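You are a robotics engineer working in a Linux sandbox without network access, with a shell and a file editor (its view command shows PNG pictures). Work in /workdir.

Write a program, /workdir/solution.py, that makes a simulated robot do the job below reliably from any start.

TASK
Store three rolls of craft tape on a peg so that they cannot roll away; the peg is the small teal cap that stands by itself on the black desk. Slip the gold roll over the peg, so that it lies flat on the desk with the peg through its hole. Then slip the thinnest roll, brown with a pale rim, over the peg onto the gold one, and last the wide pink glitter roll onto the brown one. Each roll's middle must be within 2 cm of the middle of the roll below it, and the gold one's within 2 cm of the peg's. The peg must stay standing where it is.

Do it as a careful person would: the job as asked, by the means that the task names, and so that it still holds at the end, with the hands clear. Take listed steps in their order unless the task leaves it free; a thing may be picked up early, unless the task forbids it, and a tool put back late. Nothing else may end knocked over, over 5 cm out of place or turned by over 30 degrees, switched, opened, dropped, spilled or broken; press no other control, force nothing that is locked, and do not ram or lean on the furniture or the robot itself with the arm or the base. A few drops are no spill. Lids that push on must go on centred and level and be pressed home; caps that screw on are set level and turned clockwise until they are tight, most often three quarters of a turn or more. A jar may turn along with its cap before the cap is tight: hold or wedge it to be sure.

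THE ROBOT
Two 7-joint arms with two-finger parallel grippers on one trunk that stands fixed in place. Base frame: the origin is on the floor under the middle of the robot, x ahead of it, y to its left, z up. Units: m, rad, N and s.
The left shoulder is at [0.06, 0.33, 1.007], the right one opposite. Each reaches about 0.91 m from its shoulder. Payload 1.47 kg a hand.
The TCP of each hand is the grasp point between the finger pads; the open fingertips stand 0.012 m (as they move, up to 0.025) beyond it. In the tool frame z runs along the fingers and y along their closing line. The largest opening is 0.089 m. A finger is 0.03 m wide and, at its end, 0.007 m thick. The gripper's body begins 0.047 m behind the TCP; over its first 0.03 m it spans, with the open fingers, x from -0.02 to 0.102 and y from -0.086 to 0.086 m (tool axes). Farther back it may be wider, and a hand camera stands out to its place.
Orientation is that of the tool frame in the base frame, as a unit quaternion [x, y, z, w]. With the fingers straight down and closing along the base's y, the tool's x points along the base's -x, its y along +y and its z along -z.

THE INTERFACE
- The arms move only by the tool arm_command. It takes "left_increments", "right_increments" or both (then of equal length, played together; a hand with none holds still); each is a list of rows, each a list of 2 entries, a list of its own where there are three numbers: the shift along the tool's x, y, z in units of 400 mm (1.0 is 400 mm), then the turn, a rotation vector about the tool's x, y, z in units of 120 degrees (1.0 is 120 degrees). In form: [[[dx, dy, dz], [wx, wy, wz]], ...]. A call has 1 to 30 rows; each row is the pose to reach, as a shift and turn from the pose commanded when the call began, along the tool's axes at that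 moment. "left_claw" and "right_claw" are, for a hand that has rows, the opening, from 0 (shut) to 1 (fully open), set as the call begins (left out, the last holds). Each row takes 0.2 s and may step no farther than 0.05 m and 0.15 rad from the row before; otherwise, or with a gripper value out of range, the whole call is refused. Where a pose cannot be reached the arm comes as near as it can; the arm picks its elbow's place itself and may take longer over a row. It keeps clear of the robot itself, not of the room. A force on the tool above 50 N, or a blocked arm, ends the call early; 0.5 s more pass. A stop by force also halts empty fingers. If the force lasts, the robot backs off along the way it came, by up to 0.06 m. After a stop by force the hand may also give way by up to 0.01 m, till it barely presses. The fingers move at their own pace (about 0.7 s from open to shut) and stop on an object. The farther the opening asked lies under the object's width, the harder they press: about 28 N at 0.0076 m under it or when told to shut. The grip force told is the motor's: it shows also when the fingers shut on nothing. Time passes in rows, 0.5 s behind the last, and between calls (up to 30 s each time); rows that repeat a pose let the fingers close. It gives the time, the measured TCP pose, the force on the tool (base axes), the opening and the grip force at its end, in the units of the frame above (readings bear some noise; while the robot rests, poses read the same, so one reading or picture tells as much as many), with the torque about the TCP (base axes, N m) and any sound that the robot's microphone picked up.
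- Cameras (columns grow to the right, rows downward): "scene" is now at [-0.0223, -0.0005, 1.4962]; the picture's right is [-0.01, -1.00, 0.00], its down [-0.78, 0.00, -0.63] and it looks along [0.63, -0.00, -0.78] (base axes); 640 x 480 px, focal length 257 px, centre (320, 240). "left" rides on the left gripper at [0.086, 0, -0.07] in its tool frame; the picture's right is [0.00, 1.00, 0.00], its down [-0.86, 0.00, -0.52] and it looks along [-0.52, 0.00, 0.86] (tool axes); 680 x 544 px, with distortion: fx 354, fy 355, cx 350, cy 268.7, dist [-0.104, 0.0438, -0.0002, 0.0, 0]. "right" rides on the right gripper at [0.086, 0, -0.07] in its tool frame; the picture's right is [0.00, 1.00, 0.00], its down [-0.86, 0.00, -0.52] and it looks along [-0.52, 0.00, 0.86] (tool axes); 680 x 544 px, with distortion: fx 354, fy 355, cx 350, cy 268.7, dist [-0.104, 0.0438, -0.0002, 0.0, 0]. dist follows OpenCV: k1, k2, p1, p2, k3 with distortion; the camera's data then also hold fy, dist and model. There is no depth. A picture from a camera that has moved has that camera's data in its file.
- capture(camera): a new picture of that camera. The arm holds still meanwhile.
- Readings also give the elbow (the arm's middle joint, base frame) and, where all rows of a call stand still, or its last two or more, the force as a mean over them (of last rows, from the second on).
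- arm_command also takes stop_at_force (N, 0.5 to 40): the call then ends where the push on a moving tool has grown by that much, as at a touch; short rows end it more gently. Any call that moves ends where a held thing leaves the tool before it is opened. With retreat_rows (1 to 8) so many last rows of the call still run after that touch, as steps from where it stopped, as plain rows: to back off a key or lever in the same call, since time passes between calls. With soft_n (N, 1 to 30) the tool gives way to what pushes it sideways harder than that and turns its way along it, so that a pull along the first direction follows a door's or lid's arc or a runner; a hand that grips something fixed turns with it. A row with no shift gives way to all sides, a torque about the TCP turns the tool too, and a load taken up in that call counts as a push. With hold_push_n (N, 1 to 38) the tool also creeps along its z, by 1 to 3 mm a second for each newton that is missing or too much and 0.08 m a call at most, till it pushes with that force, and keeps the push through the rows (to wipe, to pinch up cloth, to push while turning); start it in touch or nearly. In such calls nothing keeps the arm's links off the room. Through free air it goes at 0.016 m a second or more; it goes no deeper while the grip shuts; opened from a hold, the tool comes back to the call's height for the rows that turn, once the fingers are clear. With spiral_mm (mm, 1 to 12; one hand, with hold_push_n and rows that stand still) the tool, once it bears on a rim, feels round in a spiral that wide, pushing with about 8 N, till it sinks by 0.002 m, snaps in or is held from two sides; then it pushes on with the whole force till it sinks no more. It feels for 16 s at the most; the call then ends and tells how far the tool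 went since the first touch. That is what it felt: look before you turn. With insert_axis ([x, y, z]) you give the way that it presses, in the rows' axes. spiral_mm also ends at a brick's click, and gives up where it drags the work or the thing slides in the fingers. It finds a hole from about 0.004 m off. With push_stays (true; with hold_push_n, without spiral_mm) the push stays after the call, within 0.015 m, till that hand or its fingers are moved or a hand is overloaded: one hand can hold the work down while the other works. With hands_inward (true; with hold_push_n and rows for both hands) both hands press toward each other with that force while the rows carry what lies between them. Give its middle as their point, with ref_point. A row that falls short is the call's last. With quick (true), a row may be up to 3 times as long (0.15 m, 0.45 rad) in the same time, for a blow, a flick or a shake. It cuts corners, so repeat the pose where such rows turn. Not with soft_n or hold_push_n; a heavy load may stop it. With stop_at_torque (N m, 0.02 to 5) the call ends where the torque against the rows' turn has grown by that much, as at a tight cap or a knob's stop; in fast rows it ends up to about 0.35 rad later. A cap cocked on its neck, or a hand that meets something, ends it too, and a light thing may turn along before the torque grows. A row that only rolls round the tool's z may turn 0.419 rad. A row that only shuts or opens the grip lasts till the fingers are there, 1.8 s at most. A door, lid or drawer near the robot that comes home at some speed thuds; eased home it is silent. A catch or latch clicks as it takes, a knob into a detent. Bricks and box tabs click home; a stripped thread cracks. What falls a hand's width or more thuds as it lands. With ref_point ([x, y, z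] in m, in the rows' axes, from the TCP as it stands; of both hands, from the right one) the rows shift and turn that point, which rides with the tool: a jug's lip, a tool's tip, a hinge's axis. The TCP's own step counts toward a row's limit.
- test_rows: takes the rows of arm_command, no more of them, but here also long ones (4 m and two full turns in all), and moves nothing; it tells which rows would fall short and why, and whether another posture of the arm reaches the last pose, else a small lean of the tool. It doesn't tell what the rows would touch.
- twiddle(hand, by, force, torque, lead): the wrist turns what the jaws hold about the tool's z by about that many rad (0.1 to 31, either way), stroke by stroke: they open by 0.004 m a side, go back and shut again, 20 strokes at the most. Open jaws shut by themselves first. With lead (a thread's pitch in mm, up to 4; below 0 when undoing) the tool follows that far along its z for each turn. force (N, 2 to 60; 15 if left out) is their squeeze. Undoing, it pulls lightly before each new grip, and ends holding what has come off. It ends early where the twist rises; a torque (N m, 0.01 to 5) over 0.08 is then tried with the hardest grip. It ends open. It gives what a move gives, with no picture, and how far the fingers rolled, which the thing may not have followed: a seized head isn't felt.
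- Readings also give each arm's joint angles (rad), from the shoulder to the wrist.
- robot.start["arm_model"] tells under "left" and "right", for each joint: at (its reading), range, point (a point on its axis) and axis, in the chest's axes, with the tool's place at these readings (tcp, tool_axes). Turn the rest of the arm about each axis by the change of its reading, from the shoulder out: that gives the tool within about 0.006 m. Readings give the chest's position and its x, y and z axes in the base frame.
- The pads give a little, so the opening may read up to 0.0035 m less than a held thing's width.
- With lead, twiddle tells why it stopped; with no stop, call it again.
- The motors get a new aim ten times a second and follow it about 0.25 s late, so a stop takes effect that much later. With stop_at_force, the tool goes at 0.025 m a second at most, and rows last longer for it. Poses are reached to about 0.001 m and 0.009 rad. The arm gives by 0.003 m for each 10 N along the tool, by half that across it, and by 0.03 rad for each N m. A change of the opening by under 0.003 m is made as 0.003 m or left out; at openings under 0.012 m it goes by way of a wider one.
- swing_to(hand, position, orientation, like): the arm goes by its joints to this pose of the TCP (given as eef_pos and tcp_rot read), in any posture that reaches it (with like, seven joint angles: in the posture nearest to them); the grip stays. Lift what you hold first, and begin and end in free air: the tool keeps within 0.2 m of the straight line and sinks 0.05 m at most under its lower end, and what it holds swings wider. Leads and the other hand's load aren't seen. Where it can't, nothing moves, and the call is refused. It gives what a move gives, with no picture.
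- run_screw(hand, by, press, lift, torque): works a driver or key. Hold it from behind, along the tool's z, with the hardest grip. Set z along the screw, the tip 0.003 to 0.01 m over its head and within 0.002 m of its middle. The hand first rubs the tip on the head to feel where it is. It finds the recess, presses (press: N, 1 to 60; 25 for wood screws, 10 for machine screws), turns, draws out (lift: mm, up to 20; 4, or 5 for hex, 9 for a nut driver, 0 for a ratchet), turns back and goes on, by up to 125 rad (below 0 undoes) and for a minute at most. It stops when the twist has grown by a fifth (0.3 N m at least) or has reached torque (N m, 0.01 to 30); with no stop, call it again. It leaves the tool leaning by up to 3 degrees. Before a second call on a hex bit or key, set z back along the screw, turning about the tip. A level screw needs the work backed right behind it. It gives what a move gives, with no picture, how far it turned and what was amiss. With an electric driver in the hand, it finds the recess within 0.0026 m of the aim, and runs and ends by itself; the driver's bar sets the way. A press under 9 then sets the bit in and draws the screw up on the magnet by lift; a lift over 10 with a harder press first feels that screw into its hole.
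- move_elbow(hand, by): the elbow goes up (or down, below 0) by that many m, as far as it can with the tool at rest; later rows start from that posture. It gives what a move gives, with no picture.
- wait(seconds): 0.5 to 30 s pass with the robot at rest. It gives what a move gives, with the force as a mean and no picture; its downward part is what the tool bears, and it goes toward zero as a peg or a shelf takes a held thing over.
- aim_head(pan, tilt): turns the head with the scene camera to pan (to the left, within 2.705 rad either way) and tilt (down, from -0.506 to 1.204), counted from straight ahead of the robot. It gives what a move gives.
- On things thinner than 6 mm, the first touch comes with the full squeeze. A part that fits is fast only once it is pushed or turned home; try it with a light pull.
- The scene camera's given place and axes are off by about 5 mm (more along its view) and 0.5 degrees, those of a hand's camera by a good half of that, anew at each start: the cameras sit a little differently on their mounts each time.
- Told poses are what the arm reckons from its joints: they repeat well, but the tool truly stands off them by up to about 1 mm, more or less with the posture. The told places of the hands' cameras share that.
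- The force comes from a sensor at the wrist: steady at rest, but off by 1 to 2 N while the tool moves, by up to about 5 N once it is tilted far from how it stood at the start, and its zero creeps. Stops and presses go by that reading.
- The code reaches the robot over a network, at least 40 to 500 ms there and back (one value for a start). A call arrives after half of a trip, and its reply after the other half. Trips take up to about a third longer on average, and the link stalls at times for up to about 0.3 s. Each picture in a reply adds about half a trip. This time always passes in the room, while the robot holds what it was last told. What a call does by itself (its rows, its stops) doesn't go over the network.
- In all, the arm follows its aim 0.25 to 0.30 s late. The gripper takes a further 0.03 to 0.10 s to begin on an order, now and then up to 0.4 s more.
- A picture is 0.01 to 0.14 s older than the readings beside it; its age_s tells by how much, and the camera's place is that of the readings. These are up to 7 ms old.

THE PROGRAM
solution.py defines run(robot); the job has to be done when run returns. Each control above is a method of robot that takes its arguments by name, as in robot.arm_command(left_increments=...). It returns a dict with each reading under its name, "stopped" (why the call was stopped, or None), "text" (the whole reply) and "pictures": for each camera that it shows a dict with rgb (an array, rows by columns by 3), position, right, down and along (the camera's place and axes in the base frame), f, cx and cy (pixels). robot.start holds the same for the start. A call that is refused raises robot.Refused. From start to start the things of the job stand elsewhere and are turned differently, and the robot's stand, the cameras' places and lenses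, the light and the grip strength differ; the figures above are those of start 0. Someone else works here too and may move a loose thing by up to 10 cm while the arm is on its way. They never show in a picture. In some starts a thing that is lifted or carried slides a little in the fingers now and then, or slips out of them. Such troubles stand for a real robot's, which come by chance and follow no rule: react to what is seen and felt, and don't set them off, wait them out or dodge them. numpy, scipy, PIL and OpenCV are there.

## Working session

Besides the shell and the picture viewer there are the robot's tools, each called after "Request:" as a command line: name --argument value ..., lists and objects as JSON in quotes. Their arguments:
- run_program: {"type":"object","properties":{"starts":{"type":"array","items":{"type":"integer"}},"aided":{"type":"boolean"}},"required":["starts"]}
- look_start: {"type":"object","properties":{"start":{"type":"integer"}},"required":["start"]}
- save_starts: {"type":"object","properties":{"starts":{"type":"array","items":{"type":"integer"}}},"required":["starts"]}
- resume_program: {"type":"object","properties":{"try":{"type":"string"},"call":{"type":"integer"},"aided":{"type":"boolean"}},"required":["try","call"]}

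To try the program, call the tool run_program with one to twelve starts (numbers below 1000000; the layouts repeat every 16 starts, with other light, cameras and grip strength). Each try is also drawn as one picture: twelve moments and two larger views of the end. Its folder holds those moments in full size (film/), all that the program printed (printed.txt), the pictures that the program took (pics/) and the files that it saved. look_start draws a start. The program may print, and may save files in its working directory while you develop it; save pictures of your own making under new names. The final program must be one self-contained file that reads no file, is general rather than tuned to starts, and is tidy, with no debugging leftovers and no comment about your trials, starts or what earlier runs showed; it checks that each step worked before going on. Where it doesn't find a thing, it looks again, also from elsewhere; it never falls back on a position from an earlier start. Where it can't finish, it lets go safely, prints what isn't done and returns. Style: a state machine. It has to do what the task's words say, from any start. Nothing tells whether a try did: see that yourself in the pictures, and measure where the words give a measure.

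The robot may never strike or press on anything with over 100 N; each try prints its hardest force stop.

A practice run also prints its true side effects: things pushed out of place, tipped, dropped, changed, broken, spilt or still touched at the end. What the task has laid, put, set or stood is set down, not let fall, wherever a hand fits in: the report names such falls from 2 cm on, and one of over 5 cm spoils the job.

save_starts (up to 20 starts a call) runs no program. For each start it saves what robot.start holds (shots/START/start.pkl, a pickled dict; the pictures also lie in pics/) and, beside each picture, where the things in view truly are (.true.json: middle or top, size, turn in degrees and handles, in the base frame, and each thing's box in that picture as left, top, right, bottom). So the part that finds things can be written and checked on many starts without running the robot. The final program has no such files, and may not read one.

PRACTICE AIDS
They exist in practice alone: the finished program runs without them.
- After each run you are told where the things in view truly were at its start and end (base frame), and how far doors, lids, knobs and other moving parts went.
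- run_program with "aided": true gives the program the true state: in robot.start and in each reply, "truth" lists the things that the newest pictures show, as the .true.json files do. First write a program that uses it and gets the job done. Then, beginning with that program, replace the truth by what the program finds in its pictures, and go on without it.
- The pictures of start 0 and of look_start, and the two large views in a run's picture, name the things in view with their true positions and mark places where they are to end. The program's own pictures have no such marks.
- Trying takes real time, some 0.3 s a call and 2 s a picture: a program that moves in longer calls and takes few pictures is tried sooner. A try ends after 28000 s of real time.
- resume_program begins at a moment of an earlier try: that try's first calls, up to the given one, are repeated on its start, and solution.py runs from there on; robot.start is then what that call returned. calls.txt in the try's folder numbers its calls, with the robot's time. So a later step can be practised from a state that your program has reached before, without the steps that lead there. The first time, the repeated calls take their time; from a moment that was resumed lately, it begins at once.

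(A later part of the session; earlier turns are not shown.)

```bash
cd /workdir && cat mk.sh && cat src/a_vision.py
```

```text
#!/bin/bash
cd /workdir; cat src/a_vision.py src/b_motion.py src/c_job.py > final.py
if [ "$1" = final ]; then cp final.py solution.py; else cat final.py src/z_debug.py $2 > solution.py; fi
python3 -c "import runpy; runpy.run_path('solution.py')"
"""Store three rolls of craft tape on the teal peg: gold, then brown, then pink.

A roll is taken across its outside with the hand leaning forward. That lean
reaches the whole front of the desk and puts the hand's camera straight above
the roll, so that the peg is seen through the roll's hole while it is lined up.
Units are metres, radians and newtons, in the base frame.
"""
from contextlib import suppress
from dataclasses import dataclass
from enum import Enum, auto
from itertools import cycle

import cv2
import numpy as np
from scipy.ndimage import gaussian_filter1d, maximum_filter
from scipy.spatial.transform import Rotation

UP = np.array([0.0, 0.0, 1.0])


@dataclass(frozen=True)
class Shape:
    """An upright cylinder."""
    name: str
    radius: float
    height: float


GOLD = Shape("gold roll", 0.0208, 0.013)
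BROWN = Shape("brown roll", 0.0197, 0.008)
PINK = Shape("pink roll", 0.0197, 0.017)
PEG = Shape("peg", 0.0125, 0.035)
PALE = Shape("unnamed roll", 0.0197, 0.0125)  # a pale rim: brown, pink or gold in glare
ROLLS = (GOLD, BROWN, PINK)

DESK_HEIGHT = 0.75  # a usual desk; the pictures and the fingertips correct it
WORKSPACE = np.array([[0.35, -0.85], [1.00, 0.85]])  # x, y limits of the search


# ---------------------------------------------------------------- seeing

def heading(yaw):
    yaw = np.asarray(yaw, float)
    return np.stack([np.cos(yaw), np.sin(yaw), np.zeros_like(yaw)], axis=-1)


def apart(a, b):
    """Distance between two points as seen from above."""
    return float(np.hypot(a[0] - b[0], a[1] - b[1]))


class View:
    """A hand camera's picture, read at points of the base frame."""

    def __init__(self, picture, shift=0.0):
        self.origin = np.asarray(picture["position"], float) + shift
        self.axes = np.array([picture[k] for k in ("right", "down", "along")], float)
        self.focal = np.array([picture["f"], picture.get("fy", picture["f"])])
        self.middle = np.array([picture["cx"], picture["cy"]])
        self.dist = np.asarray(picture.get("dist", np.zeros(5)), float)
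        self.rgb = cv2.GaussianBlur(np.asarray(picture["rgb"], np.float32), (0, 0), 0.6)
        red, green, blue = cv2.split(self.rgb)
        self.warm = 0.6 * red + 0.4 * green
        tint = (np.minimum(green, 1.15 * blue) - red) / (green + 10)
        self.teal = green * np.clip(tint / 0.2, 0, 1)
        self.pale = np.minimum(red, blue)
        self.cream = np.maximum(0.3 * red + 0.7 * green - 0.7 * blue, 0)  # paper is dim in it

    def image_of(self, shape):
        """The image in which a thing's top is bright and the others in the stack are not."""
        return {PEG: self.teal, BROWN: self.pale, PINK: self.pale}.get(shape, self.cream)

    def project(self, points):
        local = (points - self.origin) @ self.axes.T
        depth = np.maximum(local[..., 2], 1e-3)
        x, y = local[..., 0] / depth, local[..., 1] / depth
        k1, k2, p1, p2, k3 = self.dist
        r2 = np.minimum(x * x + y * y, 4.0)
        gain = 1 + r2 * (k1 + r2 * (k2 + r2 * k3))
        u = x * gain + 2 * p1 * x * y + p2 * (r2 + 2 * x * x)
        v = y * gain + 2 * p2 * x * y + p1 * (r2 + 2 * y * y)
        return np.stack([u, v], axis=-1) * self.focal + self.middle

    def sample(self, image, points):
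        """Values of an image of this view at a 2-D array of points; NaN out of view."""
        pixels = self.project(points).astype(np.float32)
        return cv2.remap(image, pixels, None, cv2.INTER_LINEAR,
                         borderMode=cv2.BORDER_CONSTANT, borderValue=(np.nan,) * 4)

    def at_height(self, point, z):
        """The place at height z on the line of sight to a point."""
        ray = point - self.origin
        return self.origin + ray * (z - self.origin[2]) / ray[2]

    def pixel_size(self, point):
        return np.linalg.norm(point - self.origin) / self.focal[0]

    def plane(self, z, near=None, reach=None):
        """A millimetre grid on the level z, within reach of a point or all round."""
        if near is None:
            near, reach = self.origin, 1.6 * (self.origin[2] - z)
        low = np.maximum(near[:2] - reach, WORKSPACE[0])
        high = np.minimum(near[:2] + reach, WORKSPACE[1])
        x, y = np.meshgrid(*(np.arange(a, max(b, a + 0.002), 0.001) for a, b in zip(low, high)))
        return np.stack([x, y, np.full_like(x, z)], axis=-1)


@dataclass
class Sighting:
    """The top face of a roll or the peg, as one picture shows it."""
    shape: Shape
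    top: np.ndarray  # its middle; the distance comes from its apparent size
    share: float     # how much of its outline was seen
    oval: float      # how far the outline is from a level circle


def around(image, radius, count=16):
    """A millimetre image shifted to each of count points of a circle."""
    pad = int(radius * 1000) + 2
    padded = np.pad(image, pad, constant_values=np.nan)
    rows, columns = image.shape
    steps = np.round(heading(np.arange(count) * 2 * np.pi / count) * radius * 1000).astype(int)
    return np.stack([padded[pad + dy:pad + dy + rows, pad + dx:pad + dx + columns]
                     for dx, dy, _ in steps])


def all_but(count, stack):
    """The least value along the first axis once the count lowest are left out."""
    return np.partition(np.nan_to_num(stack, nan=-1.0), count, axis=0)[count]


def peaks(score, grid, least):
    """Grid points of the score's highest local maxima."""
    score = cv2.GaussianBlur(score.astype(np.float32), (0, 0), 1.0)
    found = np.argwhere((score > least) & (score == maximum_filter(score, 21)))
    return [grid[i, j] for i, j in sorted(found, key=lambda ij: -score[tuple(ij)])[:12]]


def fit_outline(view, shape, top, spans=(0.003, 0.002, 0.001)):
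    """Fit a level circle to the outline of a top face that lies near top.

    Each pass looks, within its span of the circle so far, for the steepest
    fall of brightness outward. Gives a Sighting, or None.
    """
    image = view.image_of(shape)
    angles = np.arange(72) * 2 * np.pi / 72
    rays = heading(angles)
    waves = np.column_stack([rays[:, :2], np.full(72, shape.radius),
                             np.cos(2 * angles), np.sin(2 * angles)])
    for span in spans:
        pixel = view.pixel_size(top)
        count = int(3 * max(span / pixel, 1.5)) + 9
        offsets = np.arange(-count, count + 1) * pixel / 3
        profile = view.sample(image, top + rays[:, None] * (shape.radius + offsets)[:, None])
        fall = np.nan_to_num(-3 * gaussian_filter1d(profile, 2.0, axis=1, order=1))
        best = fall[:, 9:-9].argmax(axis=1) + 9
        before, peak, after = (fall[np.arange(72), best + i] for i in (-1, 0, 1))
        seen = (peak > 2.0) & (peak >= before) & (peak >= after)
        if seen.sum() < 24:
            return None
        fine = 0.5 * (before - after) / np.minimum(before - 2 * peak + after, -1e-9)
        gaps, terms = (offsets[best] + fine * pixel / 3)[seen], waves[seen]
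        limit = max(0.0004, 0.7 * pixel)
        weights = np.ones(len(gaps))
        for width in (6, 4, 3, 2, 1.5, 1, 1, 1):
            fit = weighted_fit(terms[:, :3], gaps, weights)
            misses = gaps - terms[:, :3] @ fit
            weights = 1 / (1 + (misses / (width * limit)) ** 2)
        ray = top + [fit[0], fit[1], 0.0] - view.origin
        top = view.origin + ray / np.clip(1 + fit[2], 0.7, 1.4)
    oval = weighted_fit(terms, gaps, 1 / (1 + (misses / (3 * limit)) ** 2))[3:]
    return Sighting(shape, top, np.sum(np.abs(misses) < limit) / 72, float(np.hypot(*oval)))


def weighted_fit(terms, values, weights):
    return np.linalg.lstsq(terms * weights[:, None], values * weights, rcond=None)[0]


def locate(view, shape, top, aside=0.006, rise=0.008):
    """Find a top face that should be at top, give or take aside and rise."""
    image = view.image_of(shape)
    steps = np.arange(-aside, aside + 1e-6, 0.00075)
    shifts = np.array([[x, y, 0.0] for x in steps for y in steps])
    tops = np.vstack([view.at_height(top, top[2] + dz) + shifts
                      for dz in np.linspace(-rise, rise, 7)])
    rays, margin = heading(np.arange(36) * np.pi / 18), 0.0003 + view.pixel_size(top)
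    inner, outer = (view.sample(image, tops[:, None] + rays * (shape.radius + side * margin))
                    for side in (-1, 1))
    votes = np.nan_to_num(np.clip((inner - outer) / (inner + 20), -0.05, 0.3)).mean(axis=1)
    return fit_outline(view, shape, tops[votes.argmax()], (0.0015, 0.001))


def median_colour(view, top, radii):
    """The colour on level circles round top."""
    points = top + heading(np.arange(24) * np.pi / 12)[:, None] * np.array(radii)[:, None]
    colours = view.sample(view.rgb, points).reshape(-1, 3)
    colours = colours[np.isfinite(colours[:, 0])]
    return np.median(colours, axis=0) + 3 if len(colours) else np.full(3, np.nan)


def yellowness(view, top):
    """How much yellower a rim is than the black desk round it."""
    rim = median_colour(view, top, [0.017, 0.018])
    desk = median_colour(view, top, [0.028, 0.032])
    return 1 - (rim[2] / rim[0]) / np.clip(desk[2] / desk[0], 0.75, 1.0)


def name_roll(view, top, desk):
    """Which roll this is, by its rim's colour or, from close by, its height; PALE if unclear."""
    if yellowness(view, top) > 0.36:
        return GOLD
    if np.linalg.norm(top - view.origin) < 0.28:
        for shape in ROLLS:
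            height = view.origin[2] + (top - view.origin)[2] * shape.radius / PALE.radius - desk
            if abs(height - shape.height) < 0.0035:
                return shape
    return PALE


def find_rolls(view, desk, near=None, reach=None):
    """Rolls lying flat, thinnest first: bright rims, with dark desk inside and outside."""
    z = desk + PALE.height
    grid = view.plane(z, near, reach)
    image = np.log(view.sample(view.warm, grid) + 25)
    inside, rim, outside = (around(image, radius) for radius in (0.010, 0.0175, 0.024))
    score = np.min([all_but(1, rim) - all_but(3, outside),
                    all_but(10, rim - outside), all_but(7, rim - inside)], axis=0)
    found = []
    for top in peaks(score, grid, 0.2):
        rough = fit_outline(view, PALE, top)
        if rough:
            seen = fit_outline(view, name_roll(view, rough.top, desk), rough.top, (0.002, 0.001))
            if seen and seen.share > 0.6 and abs(seen.top[2] - z) < 0.04:
                found.append(seen)
    return sorted(found, key=lambda seen: seen.top[2])


def find_tilted(view, shape, peg_top):
    """A roll that hangs on the peg or leans on the stack, sloping down away from it.

    Gives its middle and the direction of its slope, or None.
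    """
    peg = locate(view, PEG, peg_top)
    nearest = 0.02 if peg and peg.share > 0.9 else 0.0  # one that hangs hides some of the peg
    spots = np.array([(out, dz) for out in np.arange(nearest, 0.042, 0.001)
                      for dz in (-0.018, -0.009, 0.0, 0.009)])
    image = np.log(view.image_of(shape) + 25)
    ring = heading(np.arange(24) * np.pi / 12)
    best, found = 0.4, None
    for slope in np.radians(np.arange(0, 360, 6)):
        tops = peg_top + spots @ [heading(slope), UP]
        for tilt in np.radians(np.arange(16, 65, 6)):
            turn = Rotation.from_euler("yz", [tilt, slope])
            inner, rim, outer = (view.sample(image, tops[:, None] + turn.apply(ring) * radius).T
                                 for radius in (0.0135, 0.0176, 0.022))
            score = all_but(3, rim - (inner + outer) / 2)
            if score.max() > best:
                best = score.max()
                found = tops[score.argmax()] - turn.apply(UP) * shape.height / 2, slope
    return found


def find_peg(view, z, near=None, reach=None):
    """The clearest teal disc of the peg's size near height z with dark desk round it, or None."""
    grid = view.plane(z, near, reach)
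    image = view.sample(view.teal, grid)
    face = around(image, 0.009)
    score = np.minimum(all_but(5, face - around(image, 0.016)), all_but(0, face))
    found = []
    for top in peaks(score, grid, 12.0):
        seen = locate(view, PEG, top, 0.003, 0.016)
        if seen and seen.share > 0.7 and abs(seen.top[2] - z) < 0.04:
            face = median_colour(view, seen.top, [0.004, 0.008])
            desk = median_colour(view, seen.top, [0.035, 0.045])
            if desk[1] < 0.8 * face[1] and face[0] < 0.85 * face[1]:
                found.append(seen)
    return max(found, key=lambda seen: seen.share, default=None)
```

```bash
cd /workdir && cat src/b_motion.py
```

```text
# ---------------------------------------------------------------- the hands

FULL_OPENING = 0.089
HOLD_OPENING = 0.030   # well under a roll's width, yet wider than the peg
HELD_WIDTH = 0.034     # jaws wider than this have a roll between them
ROLL_WIDTH = 0.039
HALF_FINGER = 0.015
TOUCH_FORCE = 3.5
LEAN = np.radians(45)
SURVEY_LEAN = np.radians(38)
ELBOW_UP = [-0.3, 0.0, 2.3, 0.0, 0.4, 0.0]  # the joints beyond the first, which aims the arm


class Hindered(Exception):
    """A move did not get where it was sent."""


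class Dropped(Exception):
    """The held roll has left the fingers."""


def fingertip(opening):
    """How far the fingertips stand beyond the TCP; they swing on 55 mm links."""
    return np.sqrt(0.055 ** 2 - (opening / 2 - 0.009) ** 2) - 0.0299


def corner(opening=ROLL_WIDTH):
    """The point between the leaning fingers' lowest corners, in the tool frame."""
    return np.array([-HALF_FINGER, 0.0, fingertip(opening)])


@dataclass(frozen=True)
class Pose:
    """A hand leaning toward the direction yaw, jaws level, its corner at point."""
    point: np.ndarray
    yaw: float
    lean: float

    @property
    def rotation(self):
        ahead = heading(self.yaw)
        x = ahead * np.cos(self.lean) + UP * np.sin(self.lean)
        z = ahead * np.sin(self.lean) - UP * np.cos(self.lean)
        return np.column_stack([x, np.cross(z, x), z])

    @property
    def tcp(self):
        return self.point - self.rotation @ corner()

    def at(self, place=None, z=None):
        """The same lean above another place, at another height, or both."""
        x, y = (self.point if place is None else place)[:2]
        return Pose(np.array([x, y, self.point[2] if z is None else z]), self.yaw, self.lean)

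    def back(self, distance):
        return self.at(self.point - distance * heading(self.yaw))


class Arm:
    """One arm with its hand."""

    def __init__(self, robot, name, readings):
        self.robot, self.name, self.readings = robot, name, readings
        model = robot.start["arm_model"][name]
        joints = np.array(model["point"])
        self.shoulder = joints[1] + readings["chest position"]
        self.side = np.sign(self.shoulder[1])
        self.span = np.linalg.norm(joints[3] - joints[1]) + np.linalg.norm(joints[4] - joints[3])
        hand = np.array(model["tcp"]) - joints[5]
        self.wrist_back = abs(hand @ model["axis"][6])
        self.wrist_aside = np.sqrt(hand @ hand - self.wrist_back ** 2)
        self.pose = None          # the last pose asked for
        self.parked = False
        self.holding = False
        self.camera_offset = np.zeros(3)  # ahead of and left of where the camera is said to be
        self.seen_desk = None     # the desk's height as this camera sees it

    @property
    def tcp(self):
        return np.array(self.readings[self.name + "_eef_pos"])

    @property
    def rotation(self):
        return Rotation.from_quat(self.readings[self.name + "_tcp_rot"]).as_matrix()

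    @property
    def opening(self):
        return self.readings[self.name + "_grip_width"]

    @property
    def here(self):
        point = self.tcp + self.rotation @ corner()
        return self.pose.at(point, point[2])

    def bearing(self, place):
        return np.arctan2(*(place[:2] - self.shoulder[:2])[::-1])

    def stretch(self, pose):
        """How far the wrist is from the shoulder in a pose."""
        x, y, z = pose.rotation.T @ (self.shoulder - pose.tcp)
        return np.hypot(z + self.wrist_back, np.hypot(x, y) - self.wrist_aside)

    def swing(self, pose):
        """Go to a pose in free air by the joints, ending with the elbow up."""
        self.readings.update(self.robot.swing_to(
            hand=self.name, position=pose.tcp.tolist(),
            orientation=Rotation.from_matrix(pose.rotation).as_quat().tolist(),
            like=[-float(self.bearing(pose.point))] + ELBOW_UP))
        self.pose, self.parked = pose, False
        if np.linalg.norm(self.tcp - pose.tcp) > 0.02:
            raise Hindered

    def move(self, pose, opening=None, pace=0.04):
        """Go straight to a pose, starting and stopping gently; pace is the longest row."""
        for _ in range(2):
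            shift, turn = self._way_to(pose)
            count = int(1.5 * max(np.linalg.norm(shift) / pace, np.linalg.norm(turn) / 0.14)) + 1
            if count > 28:
                here = self.here
                self.move(Pose((here.point + pose.point) / 2, (here.yaw + pose.yaw) / 2,
                               (here.lean + pose.lean) / 2), opening, pace)
                return self.move(pose, opening, pace)
            part = np.minimum(np.arange(1, count + 2) / count, 1.0)
            stopped = self._play(pose, shift, turn, part * part * (3 - 2 * part), opening)
            if stopped:
                break
            if np.linalg.norm(self.tcp - pose.tcp) < 0.004:
                return
        raise Hindered

    def feel_down(self, lowest):
        """Sink slowly until something is touched; False if nothing is, down to lowest."""
        pose = self.here.at(z=lowest)
        shift, turn = self._way_to(pose)
        count = min(int(np.linalg.norm(shift) / 0.003) + 1, 30)
        return self._play(pose, shift, turn, np.arange(1, count + 1) / count, None,
                          stop_at_force=TOUCH_FORCE)

    def set_jaws(self, opening):
        self._play(self.pose, np.zeros(3), np.zeros(3), np.ones(3), opening)

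    def _way_to(self, pose):
        """Shift and turn to a pose, in the tool's axes."""
        same_lean = (pose.yaw, pose.lean) == (self.pose.yaw, self.pose.lean)
        turn = Rotation.from_matrix(self.rotation.T @ pose.rotation).as_rotvec()
        if same_lean and np.linalg.norm(turn) < 0.015:
            return self.rotation.T @ (pose.point - self.here.point), np.zeros(3)
        return self.rotation.T @ (pose.tcp - self.tcp), turn

    def _play(self, pose, shift, turn, parts, opening, **options):
        """Run one call; tells whether it was stopped."""
        options[self.name + "_increments"] = [
            [(part * shift / 0.4).tolist(), (part * turn / np.radians(120)).tolist()]
            for part in parts]
        if opening is not None:
            options[self.name + "_claw"] = min(opening / FULL_OPENING, 1.0)
        reply = self.robot.arm_command(**options)
        self.readings.update(reply)
        self.pose, self.parked = pose, False
        if self.holding and self.opening < HELD_WIDTH:
            self.holding = False
            raise Dropped
        return bool(reply["stopped"])


# ---------------------------------------------------------------- planning

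LOOK_BACK = 0.085  # a roll is named from this far before it


def hand_points(opening):
    """Points that fill the fingers, their links and the gripper's body, in the tool frame."""
    tip, pad = fingertip(opening), opening / 2
    boxes = (((-0.015, 0.015), (pad, pad + 0.009), (tip - 0.022, tip)),
             ((-0.016, 0.016), (pad, pad + 0.017), (tip - 0.045, tip - 0.022)),
             ((-0.016, 0.016), (pad - 0.010, pad + 0.037), (tip - 0.075, tip - 0.048)),
             ((-0.020, 0.020), (0.0, pad + 0.042), (-0.077, -0.047)),
             ((-0.040, 0.000), (0.0, 0.055), (-0.130, -0.077)))
    half = np.vstack([
        np.stack(np.meshgrid(*(np.linspace(a, b, int((b - a) / 0.007) + 2) for a, b in box)),
                 axis=-1).reshape(-1, 3) for box in boxes])
    return np.vstack([half, half * [1, -1, 1]])


HAND_POINTS = {opening: hand_points(opening) for opening in (0.060, 0.050)}


@dataclass
class Obstacle:
    top: np.ndarray
    radius: float


@dataclass
class Stance:
    """How a hand stands at a roll, and how awkward that is."""
    cost: float
    pose: Pose
    opening: float
    possible: bool


def clearance(pose, opening, obstacles):
    points = pose.tcp + HAND_POINTS[opening] @ pose.rotation.T
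    least = 1.0
    for obstacle in obstacles:
        gap = points - obstacle.top
        aside = np.maximum(np.hypot(gap[:, 0], gap[:, 1]) - obstacle.radius, 0)
        least = min(least, np.hypot(aside, np.maximum(gap[:, 2], 0)).min())
    return least


def best_stance(arm, point, lean, obstacles, failed=(), along=None):
    """The easiest way for an arm to stand at point, away from stances that have failed.

    With along, the hand should point in that direction or against it.
    """
    stances = []
    for aside in np.radians(np.arange(-70, 71, 5)):
        pose = Pose(point, arm.bearing(point) + aside, lean)
        spare = arm.span - arm.stretch(pose)
        folded = arm.stretch(pose.back(LOOK_BACK))
        cost = abs(aside) + 60 * max(0, 0.035 - spare) + 30 * max(0, 0.22 - folded)
        cost += sum(1.0 for name, yaw in failed if name == arm.name and abs(yaw - pose.yaw) < 0.3)
        if along is not None:
            cost += 8 * np.sin(pose.yaw - along) ** 2
        for opening in HAND_POINTS:
            room = clearance(pose, opening, obstacles)
            possible = spare > 0.003 and room > 0.001
            total = cost + 150 * max(0, 0.015 - room) + 60 * (0.060 - opening) + 50 * (not possible)
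            stances.append(Stance(total, pose, opening, possible))
    return min(stances, key=lambda stance: stance.cost)


def route(start, goal, obstacles, depth):
    """Places to pass on the way to goal so that a roll is not carried over anything.

    depth gives the least and greatest x at which there is known to be desk.
    """
    def cost(places):
        legs = list(zip([start] + places, places))
        path = np.vstack([np.linspace(a[:2], b[:2], 25) for a, b in legs])
        nearest = [np.linalg.norm(path - o.top[:2], axis=1).min() for o in obstacles]
        return (sum(apart(a, b) for a, b in legs) + 0.03 * len(places)
                + 10 * sum(max(0, 0.058 - d) for d in nearest))

    detours = [o.top + 0.075 * heading(angle)
               for o in obstacles for angle in np.arange(12) * np.pi / 6]
    return min([[goal]] + [[via, goal] for via in detours if depth[0] <= via[0] <= depth[1]],
               key=cost)
```

```bash
cd /workdir && cat src/c_job.py; cat src/z_debug.py
```

```text
# ---------------------------------------------------------------- the job

GRIP_HEIGHT = 0.001    # of the fingers' corners over the desk
CARRY_HEIGHT = 0.047   # just clear of the peg
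TRAVEL_HEIGHT = 0.09
BEFORE_PEG = 0.06
MAX_SETBACKS = 20      # for each roll
MAX_STEPS = 600

# Where the hands look from, as x and distance out to their own side.
SURVEY_PLACES = ((0.52, 0.24), (0.58, 0.04), (0.58, 0.48), (0.44, 0.12), (0.66, 0.30))
PARK_PLACE = (0.52, 0.42)


class State(Enum):
    SURVEY = auto()     # look over the desk for the peg and the next roll
    CHOOSE = auto()     # pick the arm and its stances
    CALIBRATE = auto()  # measure the hand's camera and the peg together
    APPROACH = auto()   # look at the roll from close by and make sure which it is
    REACH = auto()      # put the open fingers down on both sides of it
    GRASP = auto()
    CARRY = auto()
    ALIGN = auto()      # centre the roll's hole on the peg
    LOWER = auto()
    CHECK = auto()      # see that the roll lies flat round the peg
    UNHOOK = auto()     # pick up a roll that hangs on the peg or leans on the stack
    SET_DOWN = auto()   # put a badly held roll on the desk, to take it anew
    LOST = auto()       # the roll has slipped out
    BACK_OFF = auto()   # a move was hindered
    END = auto()


@dataclass(eq=False)
class LooseRoll:
    shape: Shape
    place: np.ndarray


class Job:
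    """The state machine: each state is a method that gives the next state."""

    def __init__(self, robot):
        self.robot = robot
        readings = dict(robot.start)
        self.arms = [Arm(robot, name, readings) for name in ("left", "right")]
        self.arm = None            # the arm at work
        self.survey_places = cycle(SURVEY_PLACES)
        self.desk, self.desk_felt = DESK_HEIGHT, False
        self.peg = None            # its place
        self.loose = []            # rolls that lie on the desk
        self.depth = [np.inf, -np.inf]  # the range of x in which things were seen
        self.stacked = []
        self.pick = self.put = None  # stances at the roll and at the peg
        self.hang = None           # the held roll's top from the fingers' corner, tool frame
        self.first_hang = None     # its height over the corner when it was gripped
        self.failed = []           # (arm, yaw) of stances that led nowhere
        self.setbacks = 0
        self.check_due = False     # the roll may have landed on or against the peg
        self.tilted = None         # the middle and slope of a roll that has
        self.trouble = "it ran out of steps"

    def run(self):
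        state = State.SURVEY
        for _ in range(MAX_STEPS):
            if state is State.END:
                break
            if self.setbacks > MAX_SETBACKS and state is not State.SET_DOWN:
                self.trouble = f"too many attempts at the {self.roll.name} failed"
                break
            try:
                state = getattr(self, state.name.lower())()
            except Dropped:
                state = self.setback(State.LOST)
            except (Hindered, self.robot.Refused):
                state = self.setback(State.BACK_OFF)
        self.finish()

    def setback(self, state):
        self.setbacks += 1
        return state

    # ------------------------------------------------------------ what is known

    @property
    def roll(self):
        return ROLLS[len(self.stacked)]

    @property
    def stack_top(self):
        return self.desk + sum(roll.height for roll in self.stacked)

    @property
    def peg_top(self):
        return self.above(self.peg, PEG.height)

    def above(self, place, height):
        return np.array([place[0], place[1], self.desk + height])

    def target(self):
        """The loose roll that is, or may be, the next one."""
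        for shape in (self.roll, PALE):
            for loose in self.loose:
                if loose.shape is shape:
                    return loose
        return None

    def obstacles(self, but=None, peg=True):
        things = [Obstacle(self.above(loose.place, PINK.height), GOLD.radius)
                  for loose in self.loose if loose is not but]
        if peg:
            things.append(Obstacle(self.peg_top, PEG.radius))
            if self.stacked:
                things.append(Obstacle(np.append(self.peg[:2], self.stack_top), GOLD.radius))
        return things

    def look(self):
        arm = self.arm
        picture = self.robot.capture(camera=arm.name)["pictures"][arm.name]
        shift = Rotation.from_rotvec(arm.pose.yaw * UP).apply(arm.camera_offset)
        if arm.seen_desk is not None:
            shift[2] = self.desk - arm.seen_desk
        return View(picture, shift)

    def note_rolls(self, view, near=None, reach=None):
        """Enter the rolls that a view shows; gives their entries."""
        entries = []
        for seen in find_rolls(view, self.desk, near, reach):
            place = view.at_height(seen.top, self.desk + seen.shape.height)
            if self.peg is not None and min(apart(p, self.peg) for p in (place, seen.top)) < 0.02:
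                continue
            shape = PALE if seen.shape in self.stacked else seen.shape
            entry = next((e for e in self.loose if apart(e.place, place) < 0.025), None)
            if entry is None:
                self.loose = [e for e in self.loose
                              if shape is PALE or e.shape is not shape or e in entries]
                entry = LooseRoll(shape, place)
                self.loose.append(entry)
            entry.place = place
            if shape is not PALE:
                for other in self.loose:
                    if other.shape is shape:
                        other.shape = PALE
                entry.shape = shape
            entries.append(entry)
            self.note_desk(place)
        return entries

    def note_peg(self, view, near=None, reach=None):
        seen = find_peg(view, self.desk + PEG.height, near, reach)
        if seen:
            self.peg = view.at_height(seen.top, self.desk + PEG.height)
            self.note_desk(self.peg)

    def note_desk(self, place):
        self.depth = [min(self.depth[0], place[0]), max(self.depth[1], place[0])]

    def see_peg(self, view, least_share=0.5):
        """Measure the peg anew where it was last seen; tells whether it is there."""
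        seen = locate(view, PEG, self.peg_top, 0.009)
        if not seen or seen.share < least_share:
            return False
        self.peg = view.at_height(seen.top, self.peg_top[2])
        return True

    def see_held(self, view):
        """Measure the roll in the fingers; gives its top, or None if it sits badly."""
        arm = self.arm
        point = arm.here.point
        seen = locate(view, self.roll, point + arm.rotation @ self.hang)
        if not seen or seen.share < 0.5 or seen.oval > 0.0004:
            return None
        self.hang = arm.rotation.T @ (seen.top - point)
        if self.first_hang is None:
            self.first_hang = seen.top[2] - point[2]
        return seen.top if self.sag < self.roll.height - GRIP_HEIGHT - 0.002 else None

    @property
    def sag(self):
        """How far the held roll has slid down in the fingers."""
        return self.first_hang - (self.arm.rotation @ self.hang)[2]

    # ------------------------------------------------------------ getting about

    def high_pose(self, arm, place):
        return Pose(self.above((place[0], place[1] * arm.side), 0.25), 0.0, SURVEY_LEAN)

    def rise(self, arm, height=TRAVEL_HEIGHT):
        if arm.here.point[2] < self.desk + height - 0.003:
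            arm.move(arm.here.at(z=self.desk + height), pace=0.02)

    def travel(self, arm, pose, opening=None):
        """Cross free air by the joints: that also undoes the drift of the arm's posture."""
        self.rise(arm)
        try:
            arm.swing(pose)
        except self.robot.Refused:
            arm.move(pose)
        if opening is not None and abs(arm.opening - opening) > 0.004:
            arm.set_jaws(opening)

    def park(self, arm):
        if not arm.parked:
            self.travel(arm, self.high_pose(arm, PARK_PLACE))
            arm.parked = True

    def use(self, arm):
        """Make this the arm at work, with the other one out of its way."""
        for other in self.arms:
            if other is not arm:
                self.park(other)
        self.arm = arm

    def unfold(self):
        """Turn both hands so that their cameras are on top; either may have to go first."""
        for place in (SURVEY_PLACES[0], PARK_PLACE, SURVEY_PLACES[0]):
            for arm in self.arms:
                if arm.pose is None:
                    try:
                        arm.swing(self.high_pose(arm, place))
                    except (Hindered, self.robot.Refused):
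                        arm.pose = None
        return all(arm.pose is not None for arm in self.arms)

    def let_go(self, opening):
        self.arm.holding = False
        self.arm.set_jaws(opening)
        if self.arm.opening < opening - 0.004:
            self.arm.set_jaws(opening)

    # ------------------------------------------------------------ the states

    def survey(self):
        if not self.unfold():
            self.trouble = "the hands could not be brought over the desk"
            return State.END
        for _ in SURVEY_PLACES:
            place = next(self.survey_places)
            for arm in self.arms:
                pose = self.high_pose(arm, place)
                if np.linalg.norm(arm.here.point - pose.point) > 0.01:
                    self.use(arm)
                    self.travel(arm, pose, FULL_OPENING)
                self.arm = arm
                view = self.look()
                if self.peg is None:
                    self.note_peg(view)
                self.note_rolls(view)
            if self.peg is not None and (self.target() or self.check_due):
                return State.CHOOSE
        self.trouble = f"the {(PEG if self.peg is None else self.roll).name} was not found"
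        return State.END

    def choose(self):
        target = self.target()
        if self.peg is None or target is None:
            return State.CHECK if self.check_due and self.peg is not None else State.SURVEY
        at_peg = np.append(self.peg[:2], self.stack_top + GRIP_HEIGHT)
        plans = []
        for arm in self.arms:
            for lean in LEAN + np.radians([0, 5, 10]):
                pick = best_stance(arm, self.above(target.place, GRIP_HEIGHT), lean,
                                   self.obstacles(but=target), self.failed)
                put = best_stance(arm, at_peg, lean, self.obstacles(but=target, peg=False))
                cost = (pick.cost + min(put.cost, 20) + 15 * (lean - LEAN)
                        + abs(arm.bearing(target.place)) + 0.2 * (arm is not self.arm))
                plans.append((cost, arm, pick, put))
        _, arm, self.pick, self.put = min(plans, key=lambda plan: plan[0])
        if not self.pick.possible:
            self.trouble = f"no hand can get at the {self.roll.name}"
            return State.END
        self.use(arm)
        return State.CALIBRATE if arm.seen_desk is None else State.APPROACH

    def calibrate(self):
        """Seen with the hand turned both ways, the peg seems to circle by the camera's error."""
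        arm, terms, places, heights = self.arm, [], [], []
        arm.camera_offset = np.zeros(3)
        for turn in (0.6, -0.6, 0.0):
            pose = Pose(self.above(self.peg, TRAVEL_HEIGHT), arm.bearing(self.peg) + turn, LEAN)
            while arm.stretch(pose) > arm.span - 0.015:
                pose = pose.back(0.01)
            self.travel(arm, pose, 0.060)
            view = self.look()
            seen = find_peg(view, self.peg_top[2], self.peg, 0.05)
            if not seen:
                self.peg = None
                return self.setback(State.SURVEY)
            self.peg = seen.top
            turned = Rotation.from_rotvec(pose.yaw * UP).as_matrix()[:2, :2]
            terms.append(np.hstack([np.eye(2), -turned]))
            places.append(seen.top[:2])
            heights.append(seen.top[2])
        terms, places = np.vstack(terms), np.concatenate(places)
        fit = np.linalg.lstsq(terms, places, rcond=None)[0]
        if np.abs(terms @ fit - places).max() > 0.0015 or np.hypot(*fit[2:]) > 0.012:
            return self.setback(State.CALIBRATE)
        arm.camera_offset = np.append(fit[2:], 0.0)
        arm.seen_desk = np.median(heights) - PEG.height
        if not self.desk_felt and abs(arm.seen_desk - self.desk) > 0.012:
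            self.desk = arm.seen_desk
        self.peg = self.above(fit[:2], PEG.height)
        return State.CHOOSE

    def approach(self):
        target = self.target()
        expected = target.place
        pose = self.pick.pose.at(expected, self.desk + TRAVEL_HEIGHT).back(LOOK_BACK)
        self.travel(self.arm, pose, self.pick.opening)
        target.shape = PALE
        if not any(entry is target for entry in self.note_rolls(self.look(), expected, 0.17)):
            self.loose = [loose for loose in self.loose if loose is not target]
            return self.setback(State.CHOOSE)
        named = {loose.shape for loose in self.loose}.union(self.stacked)
        if target.shape is PALE and set(ROLLS) - named == {self.roll}:
            target.shape = self.roll
        elif target.shape is PALE:
            self.failed.append((self.arm.name, pose.yaw))
            self.loose.sort(key=lambda loose: loose is target)
        if target.shape is not self.roll or apart(target.place, expected) > 0.008:
            return self.setback(State.CHOOSE)
        return State.REACH

    def reach(self):
        arm, target, pose = self.arm, self.target(), self.pick.pose
        arm.move(pose.at(target.place, self.desk + CARRY_HEIGHT))
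        if not self.see_loose(target):
            return self.setback(State.CHOOSE)
        arm.move(pose.at(target.place, self.desk + CARRY_HEIGHT))
        touched = arm.feel_down(self.desk - 0.015)
        surface = (arm.tcp + arm.rotation @ corner(arm.opening))[2]
        if not touched or surface > self.desk + (0.005 if self.desk_felt else 0.014):
            self.failed.append((arm.name, pose.yaw))
            return self.setback(State.CHOOSE)
        if not self.desk_felt:
            self.desk, self.desk_felt = surface, True
        arm.move(arm.here.at(z=surface + GRIP_HEIGHT))
        if not self.see_loose(target):
            return self.setback(State.CHOOSE)
        if apart(target.place, arm.here.point) > 0.0008:
            arm.move(pose.at(target.place, surface + GRIP_HEIGHT))
        return State.GRASP

    def see_loose(self, target):
        """Measure the roll under the hand anew; tells whether it is still there."""
        view, top = self.look(), self.above(target.place, self.roll.height)
        seen = locate(view, self.roll, top)
        if not seen or seen.share < 0.55 or abs(seen.top[2] - top[2]) > 0.0065:
            return False
        target.place = view.at_height(seen.top, top[2])
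        return True

    def grasp(self):
        arm, target = self.arm, self.target()
        if not self.close_on_roll():
            self.failed.append((arm.name, arm.pose.yaw))
            return self.setback(State.CHOOSE)
        self.loose = [loose for loose in self.loose if loose is not target]
        self.hang = arm.rotation.T @ UP * (self.roll.height - GRIP_HEIGHT)
        self.first_hang = None
        if self.see_held(self.look()) is None:
            self.let_go(self.pick.opening)
            self.loose.append(target)
            self.failed.append((arm.name, arm.pose.yaw))
            return self.setback(State.CHOOSE)
        self.check_due = False
        return State.CARRY if self.put.possible else self.setback(State.SET_DOWN)

    def close_on_roll(self):
        """Shut the jaws; they open again unless they hold something as wide as a roll."""
        arm, opening = self.arm, self.arm.opening
        arm.set_jaws(HOLD_OPENING)
        if arm.opening > ROLL_WIDTH + 0.005:
            arm.set_jaws(HOLD_OPENING)
        arm.holding = HELD_WIDTH < arm.opening < ROLL_WIDTH + 0.005
        if not arm.holding:
            self.let_go(opening)
        return arm.holding

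    def carry_to(self, pose):
        arm = self.arm
        self.rise(arm, CARRY_HEIGHT)
        depth = (min(self.depth[0], self.peg[0] - 0.08), self.depth[1])
        for place in route(arm.here.point, pose.point, self.obstacles(), depth):
            arm.move(pose.at(place, self.desk + CARRY_HEIGHT), pace=0.028)

    def carry(self):
        arm, pose = self.arm, self.put.pose.at(self.peg)
        self.carry_to(pose.back(BEFORE_PEG))
        view = self.look()
        top = self.see_held(view)
        if top is None:
            return self.setback(State.SET_DOWN)
        if not self.see_peg(view, 0.35):
            self.note_peg(view, self.peg, 0.15)
            return self.setback(State.SET_DOWN)
        arm.move(arm.here.at(arm.here.point + self.peg - top, self.desk + CARRY_HEIGHT + self.sag),
                 pace=0.02)
        return State.ALIGN

    def align(self):
        arm = self.arm
        for tolerance in (0.0, 0.0006, 0.0007, 0.0009, 0.0012, 0.0015):
            view = self.look()
            top = self.see_held(view)
            if top is None or not self.see_peg(view):
                break
            if apart(top, self.peg) < tolerance:
                return State.LOWER
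            arm.move(arm.here.at(arm.here.point + self.peg - top,
                                 self.peg_top[2] + GRIP_HEIGHT + self.sag + 0.005))
        return self.setback(State.SET_DOWN)

    def lower(self):
        arm = self.arm
        seated = self.stack_top + GRIP_HEIGHT + self.sag
        for _ in range(2):
            touched = arm.feel_down(seated - 0.007)
            if arm.here.point[2] < seated + 0.004:
                break
        if not touched or arm.here.point[2] > seated + 0.004:
            return self.setback(State.SET_DOWN)
        self.let_go(self.put.opening)
        self.check_due = True
        return State.CHECK

    def check(self):
        arm = self.arm
        if apart(arm.here.point, self.peg) > 0.02:
            self.travel(arm, self.put.pose.at(self.peg, self.desk + TRAVEL_HEIGHT))
        for height in (0.06, 0.09):
            self.rise(arm, self.stack_top - self.desk + height)
            arm.move(self.put.pose.at(self.peg, self.stack_top + height), self.put.opening)
            view = self.look()
            if self.see_seated(view):
                self.stacked.append(self.roll)
                self.failed, self.setbacks, self.check_due = [], 0, False
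                return State.END if len(self.stacked) == len(ROLLS) else State.CHOOSE
        self.tilted = find_tilted(view, self.roll, self.peg_top)
        self.check_due = self.tilted is not None
        return self.setback(State.UNHOOK if self.tilted else State.CHOOSE)

    def see_seated(self, view):
        """Whether the peg stands, with the roll flat round it on top of the stack."""
        if not self.see_peg(view, 0.7):
            return False
        top = np.append(self.peg[:2], self.stack_top + self.roll.height)
        seen = locate(view, self.roll, top, 0.0045, 0.015)
        return bool(seen and seen.share > 0.7 and seen.oval < 0.0004
                    and abs(seen.top[2] - top[2]) < 0.006 and apart(seen.top, top) < 0.006
                    and (self.roll is GOLD or yellowness(view, seen.top) < 0.36))

    def unhook(self):
        """The jaws close across the slope, where the roll has its full width."""
        middle, slope = self.tilted
        self.loose = [loose for loose in self.loose if apart(loose.place, middle) > 0.03]
        point = self.above(middle, GRIP_HEIGHT)
        if apart(middle, self.peg) < 0.024:
            point[2] = max(self.stack_top + 0.002, self.peg_top[2] - 0.016)
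        plans = [(best_stance(arm, point, LEAN, self.obstacles(), self.failed, slope), arm)
                 for arm in self.arms]
        stance, arm = min(plans, key=lambda plan: plan[0].cost + (plan[1] is not self.arm))
        self.use(arm)
        self.put = best_stance(arm, self.above(self.peg, TRAVEL_HEIGHT), LEAN, [])
        self.travel(arm, stance.pose.at(z=self.desk + TRAVEL_HEIGHT), stance.opening)
        arm.move(stance.pose.at(z=self.desk + 0.06))
        arm.feel_down(point[2])
        if not self.close_on_roll():
            self.failed.append((arm.name, stance.pose.yaw))
            return self.setback(State.SURVEY)
        self.rise(arm, CARRY_HEIGHT + 0.01)
        return State.SET_DOWN

    def set_down(self):
        """The free place is beside the peg, where both arms reach."""
        arm = self.arm
        obstacles, stances = self.obstacles(), []
        for x in (self.peg[0], self.peg[0] - 0.06):
            for y in self.peg[1] + arm.side * np.array([0.09, 0.14, 0.19, -0.09, -0.14]):
                point = self.above((x, y), GRIP_HEIGHT)
                stance = best_stance(arm, point, arm.pose.lean, obstacles)
                crowded = sum(max(0, 0.07 - apart(point, other.top)) for other in obstacles)
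                stances.append((stance.cost + 500 * crowded + 2 * apart(point, arm.here.point),
                                stance))
        stance = min(stances, key=lambda entry: entry[0])[1]
        self.carry_to(stance.pose)
        for _ in range(2):
            arm.feel_down(self.desk - 0.005)
            if arm.here.point[2] < self.desk + 0.02:
                break
        self.let_go(stance.opening)
        self.loose.append(LooseRoll(self.roll, stance.pose.point))
        return State.CHOOSE

    def lost(self):
        arm = self.arm
        place = arm.here.point
        self.let_go(self.put.opening)
        self.rise(arm)
        arm.move(arm.here.at(z=self.desk + 0.12).back(0.05))
        self.note_rolls(self.look(), place, 0.2)
        target = self.target()
        self.check_due = target is None or apart(target.place, self.peg) < 0.045
        return State.CHECK if self.check_due else State.CHOOSE

    def back_off(self):
        arm = self.arm
        if arm.holding:
            return State.SET_DOWN
        self.failed.append((arm.name, arm.pose.yaw))
        for arm in self.arms:
            with suppress(Hindered):
                self.rise(arm, 0.12)
            if arm.here.point[2] < self.desk + TRAVEL_HEIGHT:
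                arm.move(arm.here.at(z=self.desk + 0.12).back(0.05))
            self.park(arm)
        return State.CHOOSE

    def finish(self):
        """Put down what is held, take the hands clear and say how things stand."""
        for arm in self.arms:
            try:
                if arm.holding:
                    self.arm, arm.holding = arm, False
                    arm.feel_down(self.desk - 0.005)
                    self.let_go(0.060)
                if arm.pose is not None:
                    self.park(arm)
            except (Hindered, self.robot.Refused):
                print(f"The {arm.name} hand could not be parked.")
        missing = ", ".join(roll.name for roll in ROLLS if roll not in self.stacked)
        print(f"Not on the peg: {missing}; {self.trouble}." if missing
              else "The gold, brown and pink rolls are on the peg.")


def run(robot):
    Job(robot).run()


# ======== development only
import pickle as _pk, traceback as _tb
_NAMES={'gold':'foil washi tape','brown':'lettered washi tape','pink':'glitter washi tape','peg':'glue stick cap'}
class _Spy:
    def __init__(s,r): s.r=r; s.start=r.start; s.Refused=r.Refused; s.truth={}; s.log=[]; s.trace=[]; s.job=None; s.state=''; s.note(r.start); s.peg0=None; s.events=[]; s.clock=0
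    def note(s,rep):
        for k in rep.get('truth') or []: s.truth[k['name']]=k
        return rep
    def __getattr__(s,n):
        f=getattr(s.r,n)
        def g(**k):
            try: rep=s.note(f(**k))
            except s.r.Refused as e: s.say('REFUSED '+str(e)[:200],True); raise
            s.clock=rep.get('clock',s.clock); j=s.job; a=j.arm
            if n=='capture':
                s.log.append(dict(tag=s.state+' '+(j.roll.name.split()[0] if len(j.stacked)<3 else ''),hand=k['camera'],pic={x:v for x,v in rep['pictures'][k['camera']].items() if x!='rgb'},truth={x:s.truth.get(v) for x,v in _NAMES.items()},pose=(a.tcp,a.rotation),w=a.opening,off=a.camera_offset,seen_desk=a.seen_desk,desk=j.desk,yaw=a.pose.yaw))
                s.say('  pic %d'%(len(s.log)-1))
            elif rep['stopped'] and 'as much as was asked' not in rep['stopped']: s.say('STOP '+rep['stopped'][:90],'left the tool' not in rep['stopped'])
            if n in('arm_command','swing_to'):
                h=k.get('hand') or ('left' if 'left_increments' in k else 'right')
                s.say('      J %s %s %s tcp %s%s'%(n[:5],h[0],rep[h+'_joint angles'],np.round(rep[h+'_eef_pos'],3).tolist(),''.join(' SHORT' for x in rep if 'out of reach' in x)))
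                if (rep[h+'_joint angles'][3]<0.65 or any('out of reach' in x for x in rep)) and 'J4' not in str(s.events[-1:]): s.say('J4 %s in %s'%(rep[h+'_joint angles'][3],s.state),True)
            p=s.truth.get(_NAMES['peg'])
            if p:
                if s.peg0 is None: s.peg0=p
                if np.abs(np.subtract(p['centre'],s.peg0['centre'])).max()>0.0015 or p['tilt']>1+s.peg0['tilt']: s.say('PEG %s tilt %s in %s'%(p['centre'],p['tilt'],s.state),True); s.peg0=p
            return rep
        return g
    def say(s,t,loud=False):
        s.trace.append('%6.1f %s'%(s.clock,t))
        if loud: s.events.append(t)
_locate=locate
def run(robot):
    global locate
    spy=_Spy(robot); job=Job(spy); spy.job=job
    def loc(view,shape,top,*a,**k):
        r=_locate(view,shape,top,*a,**k)
        spy.say('    locate %s %s'%(shape.name,r and (np.round((r.top-top)*1000,1).tolist(),round(float(r.share),2),round(r.oval*1000,2)))); return r
    locate=loc
    def wrap(name,f):
        def g():
            spy.state=name; n=job.setbacks; r=job.roll.name[:5]
            spy.say(name+' '+r+' '+str([(l.shape.name[:5],np.round(l.place[:2],3).tolist()) for l in job.loose])+' peg %s'%(None if job.peg is None else np.round(job.peg,4)))
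            try: out=f()
            except Exception as e: spy.say('%s/%s:%s'%(r,name,type(e).__name__),True); raise
            if name=='choose' and job.pick: spy.say('   %s pick %s put %s'%(job.arm.name,*[np.round([x.cost,x.pose.yaw,x.pose.lean,x.opening,job.arm.stretch(x.pose)],3) for x in (job.pick,job.put)]))
            if name in('align','lower') and job.arm.holding: spy.say('   sag %.1f here %s'%(job.sag*1000,np.round(job.arm.here.point,4)))
            if name=='align':
                t=spy.truth.get(_NAMES[job.roll.name.split()[0]]); p=spy.truth.get(_NAMES['peg'])
                if t and p and np.abs(np.subtract(t['centre'],p['centre'])).max()<0.035:
                    e=np.subtract(t['centre'],p['centre'])[:2]*1000; spy.say('%s align err %s tilt %s'%(r,e.round(),t['tilt']),np.abs(e).max()>1.5 or 3<t['tilt']<177)
            if job.setbacks>n: spy.say('%s/%s>%s'%(r,name,out.name),True)
            return out
        return g
    if '_inject' in globals(): _inject(job,spy)
    for st in State:
        if st is not State.END: setattr(job,st.name.lower(),wrap(st.name.lower(),getattr(job,st.name.lower())))
    try: job.run()
    finally:
        _pk.dump((spy.log,None),open('log.pkl','wb')); open('trace.txt','w').write('\n'.join(spy.trace)+'\n'); print('; '.join(spy.events))
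```

```bash
cd /workdir && ./mk.sh dev && wc -l solution.py
```

```text
1129 solution.py
```

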